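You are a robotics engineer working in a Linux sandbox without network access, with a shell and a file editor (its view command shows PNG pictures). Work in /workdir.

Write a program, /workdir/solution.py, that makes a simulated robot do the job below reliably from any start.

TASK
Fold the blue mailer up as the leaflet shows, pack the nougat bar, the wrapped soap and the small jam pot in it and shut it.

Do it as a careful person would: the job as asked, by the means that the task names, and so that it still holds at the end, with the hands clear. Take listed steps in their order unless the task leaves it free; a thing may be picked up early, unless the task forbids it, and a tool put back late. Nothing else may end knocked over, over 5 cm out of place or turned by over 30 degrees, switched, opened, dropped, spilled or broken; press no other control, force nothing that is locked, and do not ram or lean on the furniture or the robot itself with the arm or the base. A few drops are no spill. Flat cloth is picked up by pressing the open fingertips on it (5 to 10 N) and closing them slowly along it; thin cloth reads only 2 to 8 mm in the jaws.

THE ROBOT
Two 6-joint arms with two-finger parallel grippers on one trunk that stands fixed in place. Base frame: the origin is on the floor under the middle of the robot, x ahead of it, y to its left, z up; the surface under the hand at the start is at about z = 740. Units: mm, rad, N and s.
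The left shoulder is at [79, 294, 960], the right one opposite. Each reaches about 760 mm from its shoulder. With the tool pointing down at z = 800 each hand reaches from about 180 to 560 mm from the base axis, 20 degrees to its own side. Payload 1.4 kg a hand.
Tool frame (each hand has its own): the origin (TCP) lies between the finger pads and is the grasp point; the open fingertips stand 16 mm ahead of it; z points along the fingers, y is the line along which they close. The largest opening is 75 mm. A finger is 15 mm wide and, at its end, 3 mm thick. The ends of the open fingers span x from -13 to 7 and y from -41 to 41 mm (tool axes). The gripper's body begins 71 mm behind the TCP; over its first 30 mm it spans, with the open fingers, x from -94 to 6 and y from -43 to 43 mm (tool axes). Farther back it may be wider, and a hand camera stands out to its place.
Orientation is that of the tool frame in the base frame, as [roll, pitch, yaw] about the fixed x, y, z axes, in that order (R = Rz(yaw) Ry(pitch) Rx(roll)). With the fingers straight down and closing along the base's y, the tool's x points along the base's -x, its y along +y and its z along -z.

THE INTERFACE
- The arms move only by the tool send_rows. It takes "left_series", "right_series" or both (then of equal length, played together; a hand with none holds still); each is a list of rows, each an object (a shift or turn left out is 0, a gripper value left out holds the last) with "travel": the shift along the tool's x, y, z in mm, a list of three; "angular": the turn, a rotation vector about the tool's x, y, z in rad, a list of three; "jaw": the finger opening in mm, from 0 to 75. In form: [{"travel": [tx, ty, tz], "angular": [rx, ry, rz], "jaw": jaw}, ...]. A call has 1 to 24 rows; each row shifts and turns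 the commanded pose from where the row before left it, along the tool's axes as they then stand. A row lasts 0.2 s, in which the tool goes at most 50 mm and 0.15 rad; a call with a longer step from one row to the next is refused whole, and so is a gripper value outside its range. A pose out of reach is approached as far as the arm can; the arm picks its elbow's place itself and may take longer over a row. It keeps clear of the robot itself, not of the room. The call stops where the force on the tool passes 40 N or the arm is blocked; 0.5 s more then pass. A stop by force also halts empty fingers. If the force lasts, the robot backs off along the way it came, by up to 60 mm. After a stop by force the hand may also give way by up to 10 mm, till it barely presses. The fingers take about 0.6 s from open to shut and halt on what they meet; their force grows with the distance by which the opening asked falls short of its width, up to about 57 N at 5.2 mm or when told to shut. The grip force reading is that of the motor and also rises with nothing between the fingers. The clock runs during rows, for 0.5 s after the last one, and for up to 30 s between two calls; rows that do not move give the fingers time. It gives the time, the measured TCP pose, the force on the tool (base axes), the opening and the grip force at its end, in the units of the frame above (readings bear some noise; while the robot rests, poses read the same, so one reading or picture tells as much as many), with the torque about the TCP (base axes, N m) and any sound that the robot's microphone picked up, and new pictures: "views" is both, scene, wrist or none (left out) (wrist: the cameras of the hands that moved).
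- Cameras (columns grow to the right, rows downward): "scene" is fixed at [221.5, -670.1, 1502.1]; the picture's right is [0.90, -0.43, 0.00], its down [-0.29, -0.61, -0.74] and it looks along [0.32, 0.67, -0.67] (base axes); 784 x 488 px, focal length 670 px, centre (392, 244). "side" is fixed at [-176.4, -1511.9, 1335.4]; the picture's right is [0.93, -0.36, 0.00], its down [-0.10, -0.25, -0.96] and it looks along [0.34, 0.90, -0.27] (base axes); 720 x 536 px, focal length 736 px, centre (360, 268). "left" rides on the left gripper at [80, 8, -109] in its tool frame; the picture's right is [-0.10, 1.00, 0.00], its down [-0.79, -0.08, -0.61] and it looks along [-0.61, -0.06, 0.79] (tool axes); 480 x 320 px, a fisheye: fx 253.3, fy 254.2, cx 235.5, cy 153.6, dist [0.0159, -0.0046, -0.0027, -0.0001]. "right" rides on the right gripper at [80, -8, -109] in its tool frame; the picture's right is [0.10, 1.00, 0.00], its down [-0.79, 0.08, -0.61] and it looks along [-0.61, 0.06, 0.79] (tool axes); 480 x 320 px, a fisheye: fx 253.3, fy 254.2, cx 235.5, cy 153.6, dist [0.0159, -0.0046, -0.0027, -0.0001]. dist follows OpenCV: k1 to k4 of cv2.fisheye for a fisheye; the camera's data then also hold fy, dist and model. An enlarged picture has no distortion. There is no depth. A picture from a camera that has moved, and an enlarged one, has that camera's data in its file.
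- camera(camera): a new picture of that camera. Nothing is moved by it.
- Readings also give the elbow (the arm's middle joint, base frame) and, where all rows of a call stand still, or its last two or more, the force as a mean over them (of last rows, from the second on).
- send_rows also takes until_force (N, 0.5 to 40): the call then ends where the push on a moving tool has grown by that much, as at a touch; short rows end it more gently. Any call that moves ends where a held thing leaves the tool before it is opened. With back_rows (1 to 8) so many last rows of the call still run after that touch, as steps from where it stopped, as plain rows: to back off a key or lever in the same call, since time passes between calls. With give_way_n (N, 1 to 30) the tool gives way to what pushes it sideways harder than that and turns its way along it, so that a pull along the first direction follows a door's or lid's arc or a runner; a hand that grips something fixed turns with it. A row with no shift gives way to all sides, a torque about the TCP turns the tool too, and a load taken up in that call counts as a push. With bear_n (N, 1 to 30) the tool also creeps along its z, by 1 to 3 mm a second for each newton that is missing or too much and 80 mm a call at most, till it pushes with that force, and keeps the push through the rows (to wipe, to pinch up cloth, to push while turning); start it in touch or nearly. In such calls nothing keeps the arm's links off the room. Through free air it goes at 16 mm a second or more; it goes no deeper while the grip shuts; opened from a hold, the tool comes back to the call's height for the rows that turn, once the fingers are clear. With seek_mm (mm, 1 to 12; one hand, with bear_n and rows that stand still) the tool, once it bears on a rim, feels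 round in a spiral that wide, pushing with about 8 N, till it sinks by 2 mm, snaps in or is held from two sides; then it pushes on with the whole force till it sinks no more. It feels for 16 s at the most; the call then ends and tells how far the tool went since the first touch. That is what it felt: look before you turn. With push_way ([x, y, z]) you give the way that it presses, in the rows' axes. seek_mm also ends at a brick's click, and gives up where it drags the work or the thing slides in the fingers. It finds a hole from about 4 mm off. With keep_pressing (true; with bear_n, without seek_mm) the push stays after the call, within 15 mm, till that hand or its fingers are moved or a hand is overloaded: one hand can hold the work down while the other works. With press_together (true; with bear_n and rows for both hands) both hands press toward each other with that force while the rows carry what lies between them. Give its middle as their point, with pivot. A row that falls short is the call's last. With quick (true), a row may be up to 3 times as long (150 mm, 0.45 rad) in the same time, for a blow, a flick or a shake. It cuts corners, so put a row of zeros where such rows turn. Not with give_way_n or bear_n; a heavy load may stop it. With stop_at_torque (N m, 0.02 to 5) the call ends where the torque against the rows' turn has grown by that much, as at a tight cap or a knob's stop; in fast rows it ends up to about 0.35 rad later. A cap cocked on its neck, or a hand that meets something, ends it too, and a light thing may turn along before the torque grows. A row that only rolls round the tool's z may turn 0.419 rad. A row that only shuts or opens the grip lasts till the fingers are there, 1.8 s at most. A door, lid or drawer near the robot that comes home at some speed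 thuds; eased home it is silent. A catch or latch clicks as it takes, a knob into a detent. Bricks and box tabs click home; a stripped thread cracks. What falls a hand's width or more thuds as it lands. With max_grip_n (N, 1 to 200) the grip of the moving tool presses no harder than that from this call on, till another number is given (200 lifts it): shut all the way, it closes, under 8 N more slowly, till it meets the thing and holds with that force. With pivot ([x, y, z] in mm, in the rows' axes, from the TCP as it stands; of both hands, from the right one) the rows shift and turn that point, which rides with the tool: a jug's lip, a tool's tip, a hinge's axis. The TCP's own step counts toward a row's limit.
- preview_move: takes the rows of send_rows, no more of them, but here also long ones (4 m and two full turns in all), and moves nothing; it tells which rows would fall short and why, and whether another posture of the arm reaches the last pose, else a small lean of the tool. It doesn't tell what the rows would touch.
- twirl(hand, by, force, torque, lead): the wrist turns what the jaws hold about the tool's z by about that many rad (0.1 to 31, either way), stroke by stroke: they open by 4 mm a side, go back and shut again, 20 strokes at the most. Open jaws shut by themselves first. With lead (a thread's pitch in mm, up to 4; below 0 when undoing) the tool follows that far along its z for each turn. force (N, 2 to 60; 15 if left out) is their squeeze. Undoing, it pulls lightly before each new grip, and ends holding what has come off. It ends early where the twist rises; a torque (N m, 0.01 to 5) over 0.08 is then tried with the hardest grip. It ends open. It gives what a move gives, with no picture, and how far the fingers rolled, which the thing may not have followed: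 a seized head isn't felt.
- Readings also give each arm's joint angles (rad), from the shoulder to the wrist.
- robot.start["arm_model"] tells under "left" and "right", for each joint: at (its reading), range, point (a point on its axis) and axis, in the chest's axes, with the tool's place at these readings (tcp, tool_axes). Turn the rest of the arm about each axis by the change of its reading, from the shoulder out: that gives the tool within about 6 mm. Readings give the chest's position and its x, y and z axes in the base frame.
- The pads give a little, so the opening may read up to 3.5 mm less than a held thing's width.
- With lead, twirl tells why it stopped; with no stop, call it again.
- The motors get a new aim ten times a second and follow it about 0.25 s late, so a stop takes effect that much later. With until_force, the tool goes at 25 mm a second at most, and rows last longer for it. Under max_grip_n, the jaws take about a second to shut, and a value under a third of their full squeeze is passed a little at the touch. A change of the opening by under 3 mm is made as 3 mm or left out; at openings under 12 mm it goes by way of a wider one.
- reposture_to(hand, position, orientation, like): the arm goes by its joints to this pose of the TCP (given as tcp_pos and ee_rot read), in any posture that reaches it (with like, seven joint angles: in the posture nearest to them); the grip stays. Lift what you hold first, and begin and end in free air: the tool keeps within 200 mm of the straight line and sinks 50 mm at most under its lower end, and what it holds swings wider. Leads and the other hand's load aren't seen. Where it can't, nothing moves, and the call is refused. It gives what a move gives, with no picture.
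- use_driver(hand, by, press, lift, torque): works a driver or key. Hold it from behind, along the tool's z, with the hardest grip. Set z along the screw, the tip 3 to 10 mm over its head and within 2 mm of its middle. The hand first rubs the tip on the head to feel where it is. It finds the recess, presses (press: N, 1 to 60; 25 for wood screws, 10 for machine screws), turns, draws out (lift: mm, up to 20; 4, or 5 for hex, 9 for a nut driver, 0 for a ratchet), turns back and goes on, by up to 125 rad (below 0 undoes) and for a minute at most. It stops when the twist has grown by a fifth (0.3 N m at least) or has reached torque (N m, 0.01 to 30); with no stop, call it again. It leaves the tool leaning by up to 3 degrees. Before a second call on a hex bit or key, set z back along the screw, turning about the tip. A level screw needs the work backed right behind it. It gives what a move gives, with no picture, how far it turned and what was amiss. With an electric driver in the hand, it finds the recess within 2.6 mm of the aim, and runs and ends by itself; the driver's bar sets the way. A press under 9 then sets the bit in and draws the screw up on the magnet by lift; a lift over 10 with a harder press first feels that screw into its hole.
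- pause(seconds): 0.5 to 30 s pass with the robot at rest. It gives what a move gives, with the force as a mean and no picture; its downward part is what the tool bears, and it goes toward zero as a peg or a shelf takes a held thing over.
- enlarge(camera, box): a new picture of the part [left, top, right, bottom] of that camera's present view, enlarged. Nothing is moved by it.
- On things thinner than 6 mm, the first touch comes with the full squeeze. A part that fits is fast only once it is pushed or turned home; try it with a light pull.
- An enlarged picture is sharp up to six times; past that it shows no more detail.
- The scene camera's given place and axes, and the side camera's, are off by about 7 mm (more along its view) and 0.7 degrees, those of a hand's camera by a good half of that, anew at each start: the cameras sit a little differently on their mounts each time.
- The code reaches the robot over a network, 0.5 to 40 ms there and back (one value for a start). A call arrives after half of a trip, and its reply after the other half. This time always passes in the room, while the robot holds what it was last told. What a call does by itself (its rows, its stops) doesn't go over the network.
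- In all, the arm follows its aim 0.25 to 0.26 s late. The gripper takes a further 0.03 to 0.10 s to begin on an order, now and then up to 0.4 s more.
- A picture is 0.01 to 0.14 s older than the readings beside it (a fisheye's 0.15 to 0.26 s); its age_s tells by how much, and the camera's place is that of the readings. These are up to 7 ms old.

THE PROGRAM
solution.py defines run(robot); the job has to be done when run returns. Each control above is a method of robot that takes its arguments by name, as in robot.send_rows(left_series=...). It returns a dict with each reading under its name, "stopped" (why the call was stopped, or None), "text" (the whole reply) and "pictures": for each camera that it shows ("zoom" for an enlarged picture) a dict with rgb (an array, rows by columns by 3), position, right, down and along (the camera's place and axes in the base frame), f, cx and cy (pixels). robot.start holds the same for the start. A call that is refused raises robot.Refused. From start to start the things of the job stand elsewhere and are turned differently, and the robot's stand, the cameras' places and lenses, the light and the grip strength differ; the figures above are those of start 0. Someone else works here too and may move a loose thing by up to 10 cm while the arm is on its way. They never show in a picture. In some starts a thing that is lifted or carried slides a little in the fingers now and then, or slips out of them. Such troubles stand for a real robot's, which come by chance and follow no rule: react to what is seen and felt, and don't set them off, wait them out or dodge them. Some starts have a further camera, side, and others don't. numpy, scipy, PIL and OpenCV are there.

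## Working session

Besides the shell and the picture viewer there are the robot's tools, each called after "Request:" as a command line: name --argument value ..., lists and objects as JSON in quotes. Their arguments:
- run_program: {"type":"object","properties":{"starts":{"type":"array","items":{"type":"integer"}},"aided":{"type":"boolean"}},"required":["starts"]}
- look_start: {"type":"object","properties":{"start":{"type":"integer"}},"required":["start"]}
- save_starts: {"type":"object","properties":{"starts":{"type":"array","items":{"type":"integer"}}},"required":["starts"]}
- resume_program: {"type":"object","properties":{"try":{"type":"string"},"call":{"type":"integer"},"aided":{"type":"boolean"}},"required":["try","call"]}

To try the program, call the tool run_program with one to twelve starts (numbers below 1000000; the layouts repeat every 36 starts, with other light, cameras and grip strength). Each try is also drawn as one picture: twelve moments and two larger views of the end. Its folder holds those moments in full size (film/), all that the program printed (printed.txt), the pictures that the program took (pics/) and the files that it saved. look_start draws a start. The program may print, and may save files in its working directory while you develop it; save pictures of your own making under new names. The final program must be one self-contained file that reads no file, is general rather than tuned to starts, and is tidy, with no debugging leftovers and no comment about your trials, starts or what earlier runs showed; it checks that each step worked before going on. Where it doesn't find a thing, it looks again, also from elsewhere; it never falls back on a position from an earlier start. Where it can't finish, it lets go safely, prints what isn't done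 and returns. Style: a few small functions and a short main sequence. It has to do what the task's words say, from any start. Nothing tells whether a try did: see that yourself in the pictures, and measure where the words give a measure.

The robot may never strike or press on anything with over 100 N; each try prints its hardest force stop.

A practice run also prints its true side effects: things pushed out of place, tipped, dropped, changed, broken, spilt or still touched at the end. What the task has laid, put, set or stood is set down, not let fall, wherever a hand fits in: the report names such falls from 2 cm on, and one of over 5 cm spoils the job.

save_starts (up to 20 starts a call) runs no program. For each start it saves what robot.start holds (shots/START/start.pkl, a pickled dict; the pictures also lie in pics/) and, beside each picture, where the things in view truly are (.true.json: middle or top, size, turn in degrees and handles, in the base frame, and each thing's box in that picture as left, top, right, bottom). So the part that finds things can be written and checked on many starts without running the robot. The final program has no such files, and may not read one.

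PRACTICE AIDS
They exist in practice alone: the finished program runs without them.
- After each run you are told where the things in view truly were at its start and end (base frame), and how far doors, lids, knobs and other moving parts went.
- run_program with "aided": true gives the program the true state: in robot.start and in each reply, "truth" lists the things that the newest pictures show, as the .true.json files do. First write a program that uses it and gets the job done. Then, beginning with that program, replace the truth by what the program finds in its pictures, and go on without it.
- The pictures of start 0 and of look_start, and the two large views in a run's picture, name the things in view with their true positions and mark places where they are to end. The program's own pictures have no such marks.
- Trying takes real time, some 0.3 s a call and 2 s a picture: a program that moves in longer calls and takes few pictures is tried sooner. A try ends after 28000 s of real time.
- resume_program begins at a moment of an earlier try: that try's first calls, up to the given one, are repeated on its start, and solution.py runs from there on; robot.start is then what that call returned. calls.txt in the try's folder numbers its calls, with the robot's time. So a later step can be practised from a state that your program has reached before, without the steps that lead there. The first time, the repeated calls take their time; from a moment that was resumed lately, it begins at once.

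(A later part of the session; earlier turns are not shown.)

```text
truly, parts that move: blue mailer right outer wall turns from 90 (shut) to 0 (open) degrees: -0 at the start, -1.3 to 90.4 on the way, 89.6 at the end; blue mailer right back ear turns from 90 (shut) to 0 (open) degrees: 0 at the start, -1.3 to 172 on the way, 89.5 at the end; blue mailer right wall top turns from 90 (shut) to 0 (open) degrees: 0 at the start, 0 to 97.1 on the way, 81.7 at the end; blue mailer back wall turns from 90 (shut) to 0 (open) degrees: -0 at the start, -1.3 to 91.8 on the way, 91.2 at the end; blue mailer right front ear turns from 90 (shut) to 0 (open) degrees: -0 at the start, -3 to 172 on the way, 89.5 at the end; blue mailer right inner wall turns from 90 (shut) to 0 (open) degrees: 0 at the start, 0 to 107.9 on the way, 97.5 at the end; blue mailer front wall turns from 90 (shut) to 0 (open) degrees: 0 at the start, 0 to 138.6 on the way, 89.2 at the end; blue mailer right lid wing turns from 90 (shut) to 0 (open) degrees: 0 at the start, 0 to 172 on the way, 93.7 at the end
The mailer is folded, packed and shut.

start 394: the program ran to its end; ended at 564 s after 341 calls; force stops 0; side effects: none; picture: runs/112_start394/film.png
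truly, at the start (base frame, mm): blue mailer middle [350.0, -266.0, 741.0], turned -77.0 degrees; nougat bar middle [335.0, 14.0, 748.0], turned 176.0 degrees; blue mailer inside top [354.0, -265.0, 743.0], turned -77.0 degrees; wrapped soap middle [580.0, 0.0, 750.0], turned 98.0 degrees; small jam pot middle [492.0, 96.0, 755.0], turned -47.0 degrees; blue mailer front wall middle [265.0, -285.0, 741.0], turned to 0.0 degrees (shut 90.0, open 0.0); blue mailer back wall middle [435.0, -247.0, 741.0], turned to -0.0 degrees (shut 90.0, open 0.0); blue mailer right outer wall middle [377.0, -387.0, 741.0], turned to -0.0 degrees (shut 90.0, open 0.0); blue mailer left outer wall middle [323.0, -145.0, 741.0], turned to -0.0 degrees (shut 90.0, open 0.0); blue mailer right front ear middle [291.0, -397.0, 741.0], turned to -0.0 degrees (shut 90.0, open 0.0); blue mailer right back ear middle [459.0, -360.0, 741.0], turned to 0.0 degrees (shut 90.0, open 0.0); blue mailer left front ear middle [241.0, -173.0, 741.0], turned to -0.0 degrees (shut 90.0, open 0.0); blue mailer left back ear middle [409.0, -135.0, 741.0], turned to 0.0 degrees (shut 90.0, open 0.0); blue mailer right wall top middle [384.0, -420.0, 741.0], turned to 0.0 degrees (shut 90.0, open 0.0); blue mailer left wall top middle [316.0, -112.0, 741.0], turned to 0.0 degrees (shut 90.0, open 0.0); blue mailer lid middle [518.0, -228.0, 741.0], turned to -0.0 degrees (shut 90.0, open 0.0)
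truly, at the end (base frame, mm): blue mailer middle [398.0, -81.0, 741.0], turned -91.0 degrees; nougat bar middle [401.0, -83.0, 751.0], turned 179.0 degrees; blue mailer inside top [402.0, -81.0, 743.0], turned -91.0 degrees; wrapped soap middle [403.0, -41.0, 753.0], turned 179.0 degrees; small jam pot middle [391.0, -129.0, 758.0], turned -24.0 degrees; blue mailer right wall top middle [397.0, -172.0, 803.0], turned to 83.6 degrees (shut 90.0, open 0.0); blue mailer right front ear middle [365.0, -171.0, 771.0], turned to 89.5 degrees (shut 90.0, open 0.0); blue mailer right outer wall middle [397.0, -175.0, 772.0], turned to 89.6 degrees (shut 90.0, open 0.0); blue mailer right inner wall middle [397.0, -168.0, 773.0], turned to 95.7 degrees (shut 90.0, open 0.0); blue mailer right lid wing middle [398.0, -162.0, 778.0], turned to 92.3 degrees (shut 90.0, open 0.0); blue mailer right back ear middle [428.0, -172.0, 770.0], turned to 89.5 degrees (shut 90.0, open 0.0); blue mailer lid middle [399.0, -81.0, 800.0], turned to 91.2 degrees (shut 90.0, open 0.0); blue mailer front wall middle [341.0, -81.0, 772.0], turned to 89.1 degrees (shut 90.0, open 0.0); blue mailer tuck flap middle [344.0, -81.0, 771.0], turned to 88.4 degrees (shut 90.0, open 0.0); blue mailer back wall middle [454.0, -82.0, 772.0], turned to 91.3 degrees (shut 90.0, open 0.0); blue mailer left wall top middle [399.0, 9.0, 803.0], turned to 80.0 degrees (shut 90.0, open 0.0)
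truly, parts that move: blue mailer front wall turns from 90 (shut) to 0 (open) degrees: 0 at the start, 0 to 138.4 on the way, 89.1 at the end; blue mailer back wall turns from 90 (shut) to 0 (open) degrees: -0 at the start, -0.7 to 92.4 on the way, 91.3 at the end; blue mailer right outer wall turns from 90 (shut) to 0 (open) degrees: -0 at the start, -1.3 to 90.4 on the way, 89.6 at the end; blue mailer left outer wall turns from 90 (shut) to 0 (open) degrees: -0 at the start, -5.2 to 90.4 on the way, 89.6 at the end; blue mailer right front ear turns from 90 (shut) to 0 (open) degrees: -0 at the start, -2.9 to 172 on the way, 89.5 at the end; blue mailer right back ear turns from 90 (shut) to 0 (open) degrees: 0 at the start, -1.2 to 172 on the way, 89.5 at the end; blue mailer left front ear turns from 90 (shut) to 0 (open) degrees: -0 at the start, -2.9 to 167.1 on the way, 89.5 at the end; blue mailer left back ear turns from 90 (shut) to 0 (open) degrees: 0 at the start, -1.3 to 171.9 on the way, 89.5 at the end
The mailer is folded, packed and shut.
```

View /workdir/runs/112_start390/film.png

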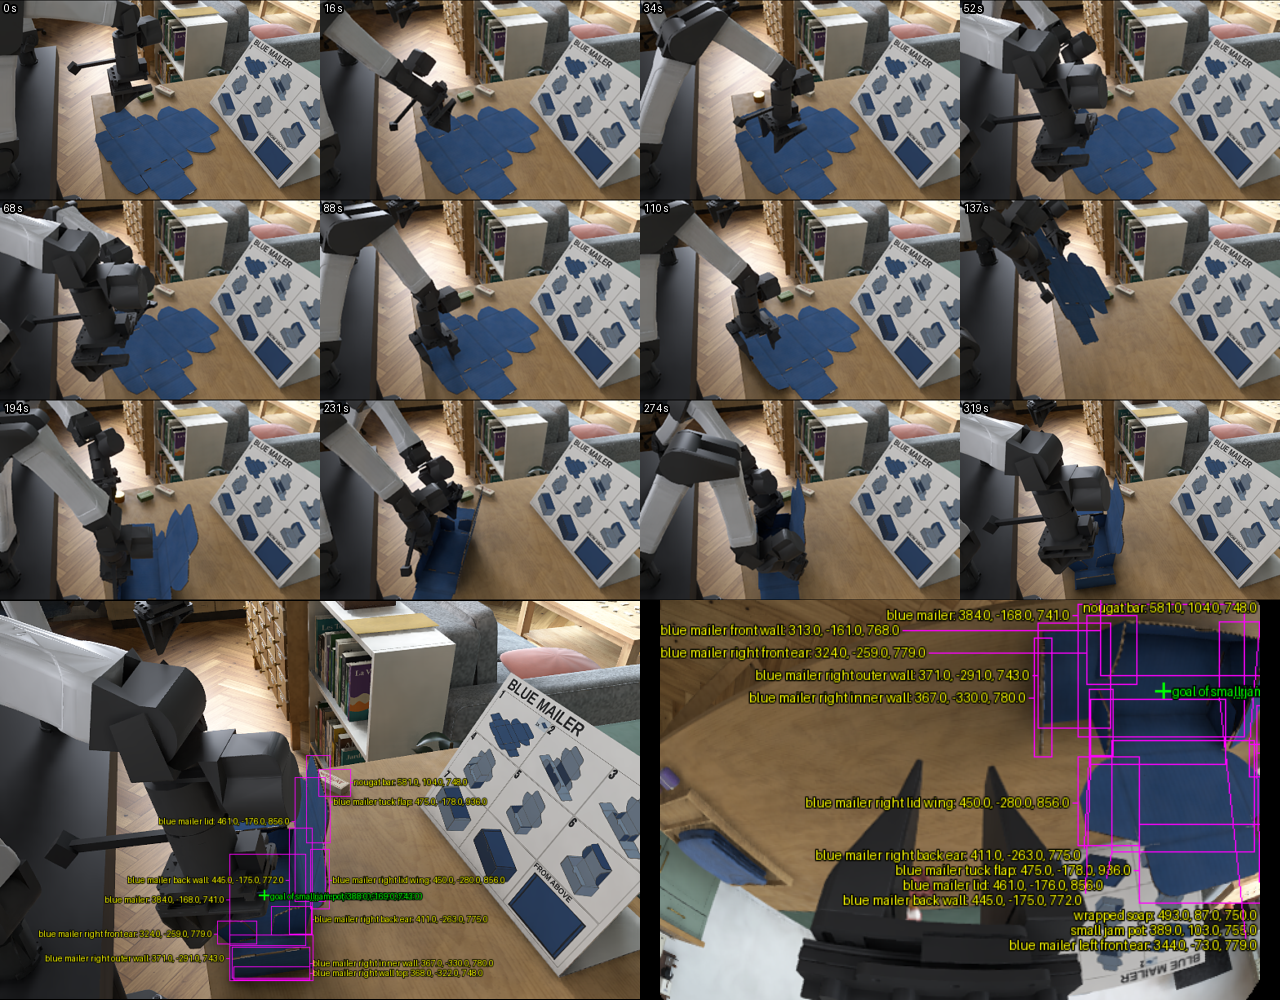

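```bash
cd /workdir; cat runs/112_start390/printed.txt; ls runs/112_start390 runs/112_start390/pics | head -80; wc -l src/*.py
```

```text
Stopped: the right wall did not roll over. Not done: folding it, packing the goods, shutting the lid
runs/112_start390:
calls.txt
film
film.png
pics
printed.txt
solution.py

runs/112_start390/pics:
000_left.json
000_left.png
000_right.json
000_right.png
000_scene.json
000_scene.png
000_side.json
000_side.png
002_left.json
002_left.png
004_right.json
004_right.png
009_right.json
009_right.png
013_right.json
013_right.png
016_right.json
016_right.png
020_right.json
020_right.png
023_right.json
023_right.png
027_right.json
027_right.png
031_right.json
031_right.png
034_zoom.json
034_zoom.png
037_zoom.json
037_zoom.png
041_zoom.json
041_zoom.png
046_left.json
046_left.png
050_left.json
050_left.png
053_left.json
053_left.png
057_left.json
057_left.png
061_left.json
061_left.png
064_left.json
064_left.png
068_left.json
068_left.png
071_zoom.json
071_zoom.png
075_zoom.json
075_zoom.png
078_zoom.json
078_zoom.png
084_right.json
084_right.png
095_right.json
095_right.png
106_right.json
106_right.png
115_right.json
115_right.png
136_right.json
136_right.png
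144_left.json
144_left.png
152_left.json
152_left.png
186_right.json
186_right.png
194_right.json
194_right.png
201_right.json
  178 src/a_geom.py
  191 src/b_vision.py
  340 src/c_robot.py
  453 src/d_fold.py
  233 src/e_pack.py
  103 src/f_close.py
   26 src/g_main.py
 1524 total
```

```bash
cd /workdir; cat src/d_fold.py
```

```text
# ---------------------------------------------------------------- front and back walls

PINCH_V = -25
FORK_LEAN = 14
HANGING = 28
ONE_CARD, TWO_CARDS, DOUBLE_WALL = (1.3, 4.5), (4.3, 9), (6.5, 11)
FINGER = np.array([(x, s * y, z) for z, y, xs in ((16, 3, (5, -8)), (5, 4.5, (6, -17)), (-5, 6, (6.5, -25)),
                                                  (-15, 7.5, (7, -34)), (-25, 9, (8, -45)), (-37, 13, (9, -60)))
                   for x in xs for s in (1, -1)], float)


def up(height):
    return shift(z=height)


def sweep(start, end, step):
    return np.linspace(start, end, int(abs(end - start) / step) + 2)[1:]


def shut(bot, hand, **how):
    """Closes the fingers where they are."""
    grip = bot.aim(hand)
    bot.move(hand, up(1) @ grip, up(.5) @ grip, grip, jaw=0, **how)


def grips(bot, hand, least, most):
    """Whether the shutting fingers end on something that thick; folded card may take some seconds to give way."""
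    for _ in range(5):
        if bot.opening(hand) >= most:
            bot.reply = bot.robot.pause(seconds=.5)
    return least < bot.opening(hand) < most


def pry_pose(tilt, opening=72, back=0):
    """One fingertip on the base just inside the front crease, the other beyond the front wall's edge."""
    return tool_at(rot(V, tilt) @ facing(-Z, -V), (-47 - back, PINCH_V, CARD / 2), fingertip(-1, opening))


def fork(rest, angle, extra=0):
    """One finger under the edge of the front wall, which rested at rest and is now at angle; gives the opening too."""
    def edge(angle):
        return apply(panel('front', front=angle), (-117.7, PINCH_V, -CARD / 2))

    depth = (edge(rest)[2] - .75) / cos(FORK_LEAN)
    width = depth * cos(FORK_LEAN + angle) / sin(FORK_LEAN + angle) + CARD + extra
    return tool_at(rot(V, -FORK_LEAN) @ facing(-Z, -V), edge(angle), fingertip(1, width) - depth * Z), width, depth


def handier_place(bot, least_x):
    """A pose near the blank's own where its front wall is easier to reach, away from the goods and the leaflet."""
    def ease(box):
        return bot.arms[RIGHT].ease([box @ goal for goal in goals], least_elbow=.95)

    goals = pry_pose(-14), pry_pose(34)
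    old, best = apply(bot.box, EDGE_PLACE), (ease(bot.box), None)
    changes = [(x, y, turn) for x in range(-60, 41, 20) for y in range(0, -181, -30) for turn in range(0, -41, -10)]
    if best[0] > .03:
        return None
    for x, y, turn in sorted(changes, key=lambda change: norm(vec(*change) * (1, .7, 4))):
        moved = shift(x, y) @ bot.box @ pose(rot(Z, turn))
        new = apply(moved, EDGE_PLACE)
        left_edge = np.where(abs(new[:, :1] - old[:, 0]) < 25, old[:, 1], -70).max(1)
        if (best[0] < .13 and new[:, 0].max() < max(old[:, 0].max() + 21, 600) and moved[0, 3] > least_x
                and (new[:, 1] < left_edge + 3).all()):
            best = max(best, (ease(moved), moved), key=lambda pair: pair[0])
    return best[1]


def slide_blank(bot, place):
    """Slides the blank there under both fingertips; pressed on a side flap, it turns with them."""
    arm, change = bot.arms[RIGHT], place @ inv(bot.box)
    spots = [apply(bot.box, (0, v, CARD / 2)) for v in (-190, -125, -40, 30)]
    start = max((tool_at(leaning(arm.bearing(spot), lean), spot) for spot in spots for lean in (5, 20)),
                key=lambda start: min(.15, arm.ease([start, change @ start])))
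    way = (inv(place) @ (change @ start - start))[:3, 3]
    bot.go(RIGHT, up(60) @ start, up(5) @ start, jaw=56)
    bot.go(RIGHT, start, step=2, push=-9 * Z)
    bot.box = place
    bot.go(RIGHT, change @ start, step=8, turn=3, push=4.5 * way / norm(way) - 9 * Z)
    bot.go(RIGHT, up(50) @ change @ start, step=12)


def refind_blank(bot):
    """Looks for the blank from high above its last known place."""
    arm, above = bot.arms[RIGHT], bot.box[:3, 3] + 160 * Z
    bot.go(RIGHT, max((tool_at(leaning(arm.bearing(above), lean), above) for lean in (10, 25, 40)),
                      key=lambda goal: min(.15, arm.ease([goal]))), jaw=72)
    found = find_blank([bot.photograph(RIGHT)], heading(bot.box[:, 0]) + np.arange(-48, 49, 3))
    bot.box = bot.box if found is None else found
    bot.look(RIGHT, {'front': 8})


def hover_at_front(bot, least_x):
    """Comes over the front wall and looks until the blank is found right under the hand and in easy reach."""
    for _ in range(6):
        place, before = handier_place(bot, least_x), bot.box
        if place is not None:
            slide_blank(bot, place)
        else:
            bot.move(RIGHT, up(45) @ pry_pose(-2), jaw=72)
            if bot.look(RIGHT, {'front': 8}) and norm(twist(inv(before) @ bot.box)) < 20:
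                return
        refind_blank(bot)
    raise Stuck('the front wall could not be reached')


def pry_front(bot, press):
    """Holds the base down with one finger while the other catches the front wall's edge and tips it up."""
    bot.move(RIGHT, up(4) @ pry_pose(-2), jaw=72)
    bot.move(RIGHT, pry_pose(-2), step=2, push=-8 * Z)
    bot.move(RIGHT, *[pry_pose(-2)] * 3, push=-press * Z)
    bot.move(RIGHT, *[pry_pose(-2, back=-k) for k in (.2, .4, .6)], jaw=0, max_grip_n=10, push=-press * Z)
    width = bot.opening(RIGHT)
    bot.move(RIGHT, *[pry_pose(tilt, width, 36 - width / 2) for tilt in sweep(0, 32, 4)], push=(2 - press) * Z)
    bot.go(RIGHT, jaw=75, push=(2 - press) * Z, max_grip_n=200)
    bot.folds['front'] = bot.folds.get('front', 0) * .6 + 12


def front_grip(angle, height, v=PINCH_V, skew=0):
    """The fingers on both faces of the front wall, with their tips so high above its crease."""
    return panel('front', front=angle) @ tool_at(rot(Z, skew) @ facing(U, -V), (-56.5 - height, v, 0))


def pinch_front(bot):
    """Gets one finger under the half-raised front wall and lifts it upright between both."""
    def lift(angles, **how):
        bot.move(RIGHT, *[fork(rest, angle)[0] for angle in angles], **how)

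    rest = bot.folds['front']
    start, width, depth = fork(rest, rest, 8)
    bot.move(RIGHT, shift(-7, 0, 30) @ start, shift(-7, 0, 1) @ start, jaw=min(75, width))
    bot.move(RIGHT, fork(rest, rest, 4)[0], step=4)
    lift(np.linspace(rest, rest + 3, 5), jaw=0, max_grip_n=12, push=-5 * Z)
    lift(sweep(rest + 3, rest + 13, 3), push=-5 * Z)
    lift(sweep(rest + 13, 90 - FORK_LEAN, 6), jaw=0, max_grip_n=200, push=-6 * Z)
    bot.move(RIGHT, front_grip(88, 63 - depth), push=-4 * Z)
    bot.folds['front'] = 87
    if grips(bot, RIGHT, *ONE_CARD) and bot.look(RIGHT, {'front': 2}):
        u, v, _ = apply(inv(bot.box @ panel('front', **bot.folds)) @ bot.measured(RIGHT), TIP)
        return -56.5 - u, v
    bot.go(RIGHT, jaw=50)
    bot.folds['front'] = rest


def take_front_wall(bot):
    """Ends with the front wall upright in the right hand; gives the grip's height and place along it."""
    press, least_x = 25, bot.box[0, 3] - 75
    for _ in range(12):
        try:
            hover_at_front(bot, least_x)
            if bot.folds['front'] < 17:
                pry_front(bot, press)
            elif grip := pinch_front(bot):
                return grip
        except Blocked:
            press = max(19, press - 2)
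            bot.go(RIGHT, jaw=75, max_grip_n=200)
            bot.go(RIGHT, up(25) @ bot.arms[RIGHT].goal)
    raise Stuck('the front wall could not be raised')


def overbend_walls(bot):
    """By a back ear of the hanging blank, bends the front and back creases far over and lets the back one set."""
    def ear_grip(v=100):
        return tool_at(facing(-V, -U), (88, v, 0))

    def bent(front, back=0):
        return about(-56.5 * U, V, HANGING - front) @ panel('back', back=back) @ ear_grip()

    bot.move(LEFT, ear_grip(200), jaw=70)
    bot.move(LEFT, ear_grip(), step=25)
    shut(bot, LEFT)
    if not grips(bot, LEFT, *ONE_CARD):
        raise Stuck('the back ear was not caught')
    bot.move(LEFT, *map(bent, sweep(HANGING, 148, 7)))
    bot.move(LEFT, *map(bent, sweep(148, 15, 7)))
    bot.move(LEFT, *[bent(15, angle) for angle in sweep(0, 160, 7)])
    bot.robot.pause(seconds=25)
    bot.move(LEFT, *[bent(15, angle) for angle in sweep(160, 80, 7)], bent(HANGING, 70))


def crease_walls(bot, grip, place):
    """Hangs the blank from its front wall to have the walls creased, and then sets it down at the place."""
    hinge = pose(rot(Z, 20) @ rot(U, 35), (300, -80, 980)) @ shift(56.5)
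    bot.move(RIGHT, up(60) @ front_grip(85, *grip), up(220) @ front_grip(62, *grip),
             inv(bot.box) @ hinge @ front_grip(62, *grip), step=25, turn=6)
    bot.box = hinge @ about(-56.5 * U, V, 62 - HANGING)
    try:
        overbend_walls(bot)
    finally:
        bot.go(LEFT, jaw=60)
        bot.go(LEFT, bot.arms[LEFT].goal @ up(-90))
        bot.park(LEFT)
        bot.box = place
        bot.move(RIGHT, up(150) @ front_grip(62, *grip), up(40) @ front_grip(70, *grip),
                 up(2) @ front_grip(88, *grip), step=20)
    bot.move(RIGHT, front_grip(75, *grip), front_grip(62, *grip), jaw=36)
    bot.folds = {'front': 58, 'back': 66}


def regrasp_front(bot, angle):
    """Takes the leaning front wall near its right end; tells whether it is in the fingers."""
    bot.move(RIGHT, front_grip(angle, 100, -55, 25))
    if not bot.look(RIGHT, {'front': 5, 'back': 8, 'lid': 4}, slack=10):
        return False
    bot.move(RIGHT, *[front_grip(angle, height, -55, 25) for height in (80, 50, 33)], jaw=44, step=20)
    bot.move(RIGHT, *[front_grip(angle + more, 33, -55, 25) for more in (1, 3, 5, 7)], jaw=0)
    if grips(bot, RIGHT, *ONE_CARD):
        return True
    bot.go(RIGHT, jaw=44)
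    return False


def hold_front(bot):
    """Holds the blank down by its upright front wall, clear of the left ears."""
    place = bot.box
    if not any(regrasp_front(bot, angle) for angle in (62, 60, 66)):
        raise Stuck('the front wall was not caught again')
    bot.move(RIGHT, front_grip(90, 33, -55, 25), push=-4 * Z)
    bot.box, bot.folds['front'] = place, 90
    bot.press(RIGHT, front_grip(90, 33, -55, 25), step=15, push=-10 * Z)


# ---------------------------------------------------------------- ears

def rod(side, azimuth, pitch):
    """The tool's axes with the shut fingers reaching in from that side, turned by azimuth toward the lid."""
    return facing(vec(sin(azimuth) * cos(pitch), -side * cos(azimuth) * cos(pitch), -sin(pitch)),
                  vec(-cos(azimuth), -side * sin(azimuth), 0))


def front_ear_path(side):
    """The shut fingers sweep the front ear round until it nearly lies on the front wall."""
    axes = facing(vec(.18, -.84 if side > 0 else .36, -1), side * V)
    wall, path = panel('front', front=90), []
    finger = (FINGER - TIP) @ axes.T @ wall[:3, :3]
    finger = finger[finger[:, 0] > -22]
    for angle in (-25, 0, 20, 40, 60, 80, 100, 120, 135, 150, 160, 168, 174):
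        normal = vec(0, -side * sin(angle), cos(angle))
        touch = vec(-91.5, side * (89.9 + 38 * cos(angle)), 38 * sin(angle)) - normal * CARD / 2
        path.append(tool_at(axes, apply(wall, touch - finger[(finger @ normal).argmax()] * (0, 1, 1))))
    return path


def back_ear_path(side, wall):
    way = ((0, -22, 172), (0, -16, 124), (.05, 2, 127), (.2, 20, 122), (.5, 34, 106), (.75, 37, 86), (.9, 29, 64),
           (1, 18, 55), (1, 10, 52), (1, 5, 52))
    return [tool_at(rod(side, 25 + 21 * part, 32 + 8 * part), apply(panel('back', back=wall), (80.5, side * v, off)))
            for part, off, v in way]


def fold_ears(bot, hand):
    """Overbends both ears of the hand's side so that they stay turned in."""
    side = SIDE[hand]
    front, back = front_ear_path(side), back_ear_path(side, bot.folds['back'])
    walls = {'back': 4, 'lid': 3}
    bot.move(hand, shift(0, side * 40, 90) @ front[0], jaw=0)
    bot.look(hand, walls)
    bot.move(hand, shift(0, side * 10, 30) @ front[0], front[0])
    bot.move(hand, *front[1:-3], step=15)
    bot.move(hand, *front[-3:], shift(-2) @ front[-1], push=-4.5 * U)
    bot.move(hand, front[-5], front[-7], shift(0, side * 20, 70) @ front[-7])
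    bot.folds[hand + ' front ear'] = 87
    bot.move(hand, shift(-30, side * 40, 90) @ back[0])
    bot.look(hand, {**walls, hand + ' front ear': 5})
    back = back_ear_path(side, bot.folds['back'] - 2 * (side > 0))
    bot.move(hand, *back[:2])
    bot.move(hand, *back[2:], step=15)
    bot.move(hand, back[-3], shift(-10, side * 10, 70) @ back[-3])
    bot.folds[hand + ' back ear'] = 87


def stroke_back_wall(bot):
    """A stroke along the top of the left back ear pulls the back wall up; it springs back only a little."""
    start, *stroke = [tool_at(rod(1, 20, 12), (u, 73, z)) for u, z in ((38, 63), (30, 61), (20, 57), (12, 53))]
    bot.move(LEFT, shift(0, 10, 43) @ start, up(33) @ start)
    bot.move(LEFT, start, step=12, push=-6 * Z)
    bot.move(LEFT, *stroke, step=6, push=-8 * Z)
    bot.move(LEFT, up(15) @ stroke[-1], up(45) @ stroke[-1], shift(-20, 80, 75) @ stroke[-1])
    bot.folds['back'] = 80


def astride_axes(side, tilt, lean):
    return rot(U, -side * tilt) @ rot(V, -lean) @ facing(-Z, -U)


def at_ears(side, u, v, height):
    return tool_at(astride_axes(side, 0, 38), (u, side * v, height))


def right_walls(bot):
    """Takes the right ears and turns the back and front walls upright, against the hold of the left double wall."""
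    def grip(wall, angle):
        way, u = (1, 20) if wall == 'back' else (-1, -11)
        return about(way * 56.5 * U, way * V, 90 - angle) @ at_ears(-1, u, 89.9, 26)

    presses = {wall: [12, 15, 19, 19, 22, 22] for wall in ('back', 'front')}
    hover = shift(-45, -15, 60) @ grip('back', 88)
    while all(presses.values()):
        bot.move(RIGHT, hover, jaw=30)
        bot.look(RIGHT, {'front': 8, 'back': 8, 'lid': 3, 'right back ear': 4}, slack=3)
        wall = min(presses, key=bot.folds.get)
        angle = bot.folds[wall]
        if angle > 85:
            bot.move(RIGHT, shift(0, -75, 10) @ hover)
            return
        bot.move(RIGHT, shift(-15, 0, 45) @ grip(wall, angle), grip(wall, angle), step=20)
        shut(bot, RIGHT)
        bot.go(LEFT, jaw=0, max_grip_n=12)
        bot.press(RIGHT, *[grip(wall, 88)] * 3, turn=2.5, push=-presses[wall].pop(0) * Z)
        bot.go(LEFT, jaw=0, max_grip_n=200)
        bot.folds[wall] = 87
        bot.move(RIGHT, grip(wall, 88), grip(wall, 88), shift(-15, 0, 45) @ grip(wall, 88), jaw=30)
    raise Stuck('the walls would not stay upright')


# ---------------------------------------------------------------- side walls

def astride(side, height, opening=9):
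    """One finger on each face of the side wall."""
    return tool_at(astride_axes(side, 0, 30), (-8, side * (94.5 - opening / 2), height))


def caliper(side, fold, low=32):
    """One fingertip backs the upright outer wall, the other holds the inner wall at that fold."""
    along = np.interp(fold, (90, 150), (45, 51))
    inner = (vec(93.3 - 6.8 * sin(fold / 2), 61 + 6.8 * cos(fold / 2)) + along * vec(-sin(fold), cos(fold))
             + CARD / 2 * vec(cos(fold), sin(fold)))
    span = vec(94.6, low) - inner
    v, z = inner + span / 2
    return tool_at(astride_axes(side, -heading(span), 30), (-8, side * v, z)), norm(span)


def raise_side(bot, hand, lift):
    """The other hand lifts this side of the box and lowers its flap onto the fingers, which push it up and over."""
    side, holder = SIDE[hand], OTHER[hand]
    (over, width), hold = caliper(side, 70), bot.aim(holder)

    def finger(v, z, opening=0):
        return tool_at(over[:3, :3], (-8, side * v, z), fingertip(-side, opening))

    pokes = [(7, 190, 100)] + [(u, v, z) for u, z in ((20, 36), (-8, 24)) for v in (125, 85, 85, 125)]
    bot.move(hand, *[at_ears(side, *poke) for poke in pokes], jaw=0)
    bot.move(hand, finger(255, 135))
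    bot.move(holder, lift @ hold, step=15)
    bot.move(hand, finger(260, 55), finger(185, 57))
    bot.move(holder, *[blend(hold, lift @ hold, part) for part in (.7, .45, .25, .12, .05)])
    bot.press(holder, hold, hold, hold, push=-8 * Z)
    bot.folds.update({hand + ' outer': 28, hand + ' top': 5, hand + ' inner': 5})
    bot.move(hand, finger(152, 88), finger(120, 98, width / 2), finger(95, 106, width), jaw=(0, width / 2, width),
             step=20)
    bot.move(hand, finger(72, 105, width), finger(56, 94, width), over, step=15)
    rolls, widths = zip(*[caliper(side, fold, np.interp(fold, (90, 150), (32, 13)))
                          for fold in (90, 105, 120, 135, 148)])
    bot.move(hand, *rolls, jaw=widths)
    bot.folds.update({f'{hand} {name}': 90 for name in ('front ear', 'back ear', 'outer', 'top', 'inner')})


def squeeze_side(bot, hand):
    """Squeezes the rolled inner wall flat on the ears, which clamps them."""
    side, widths = SIDE[hand], (38, 32, 25, 18, 11)
    bot.move(hand, *[astride(side, 9 + k, width - 2) for k, width in enumerate(widths)], jaw=widths, max_grip_n=200)
    bot.move(hand, *[astride(side, height) for height in (13.5, 14, 14.5)], jaw=0)
    if not grips(bot, hand, *DOUBLE_WALL):
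        raise Stuck(f'the {hand} wall did not roll over')


def press_tabs(bot, hand):
    """Leans the hand till its palm lies on the double wall and sinks with a light grip till both tabs have clicked."""
    def palm(height, u=36):
        return tool_at(astride_axes(side, 0, 47), (u, side * 90, height))

    def creep(height, **how):
        if bot.clicks < 2:
            bot.move(hand, *[up(height * k / 4) @ bot.aim(hand) for k in range(1, 5)], **how)

    def sink(step, lowest, most, **how):
        while bot.clicks < 2 and apply(bot.aim(hand), TIP)[2] > lowest and bot.reply[hand + '_contact_force'][2] < most:
            creep(-step, **how)

    side = SIDE[hand]
    if bot.clicks >= 2:
        return
    bot.move(hand, astride(side, 16), astride(side, 20), palm(30, 0), palm(30, 42), palm(26), jaw=13, step=10, turn=4)
    for grip in 9, 12, 6, 9, 12:
        if bot.clicks < 2:
            with suppress(Blocked):
                bot.move(hand, palm(14), jaw=12, step=4, max_grip_n=200)
                sink(2.5, 3, 14)
                creep(2, jaw=0, max_grip_n=grip)
                sink(1.5, -9, 27, jaw=0, max_grip_n=grip)
            bot.move(hand, palm(14), palm(20), palm(26), jaw=14, max_grip_n=200)
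    if not bot.clicks:
        raise Stuck(f'the tabs of the {hand} wall did not click')
    bot.move(hand, astride(side, 26), jaw=18, turn=5)


def hold_side(bot, hand):
    side = SIDE[hand]
    bot.move(hand, *[astride(side, height) for height in (80, 78, 55, 39)], jaw=26)
    bot.move(hand, *[astride(side, height) for height in (38, 37.5, 37)], jaw=0)
    if not grips(bot, hand, *DOUBLE_WALL):
        raise Stuck(f'the {hand} wall was not caught')


def release_side(bot, hand, away):
    grip = bot.aim(hand)
    bot.move(hand, up(1) @ grip, up(2) @ grip, up(3) @ grip, shift(-10, 0, 70) @ grip, shift(*away) @ grip, jaw=28)


def release_front(bot):
    grip = bot.aim(RIGHT)
    bot.go(RIGHT, jaw=40)
    bot.move(RIGHT, grip @ up(-50), shift(0, -60, 40) @ grip @ up(-50))


def carry(bot, hand, place, height=6):
    """The hand that holds the box takes it there."""
    grip = bot.aim(hand)
    bot.move(hand, up(height) @ grip, inv(bot.box) @ place @ up(height) @ grip, step=25, turn=5)
    bot.box = place
    bot.press(hand, grip, push=-6 * Z)


def fold_tray(bot):
    """Steps 2 to 5 of the leaflet. The left wall clamps the ears until the right one is locked."""
    x = 395 + np.clip(bot.box[0, 3] - 450, 0, 15)
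    grip = take_front_wall(bot)
    crease_walls(bot, grip, on_table(x, -280, -12))
    hold_front(bot)
    fold_ears(bot, LEFT)
    bot.move(LEFT, shift(0, 130, 30) @ bot.aim(LEFT))
    carry(bot, RIGHT, on_table(x - 10, -175, -25), 4)
    stroke_back_wall(bot)
    raise_side(bot, LEFT, about(-150 * V, U, 15))
    squeeze_side(bot, LEFT)
    release_front(bot)
    carry(bot, LEFT, on_table(x + 5, -175, -10))
    fold_ears(bot, RIGHT)
    right_walls(bot)
    left_clicks, bot.clicks = bot.clicks, 0
    raise_side(bot, RIGHT, up(25) @ about(93.3 * V, -U, 14))
    squeeze_side(bot, RIGHT)
    press_tabs(bot, RIGHT)
    shut(bot, RIGHT, push=-8 * Z)
    bot.clicks = left_clicks
    press_tabs(bot, LEFT)
    release_side(bot, LEFT, (-20, 120, 130))
    carry(bot, RIGHT, on_table(x, -185, -40))
    release_side(bot, RIGHT, (10, -40, 150))
    bot.park(RIGHT)
```

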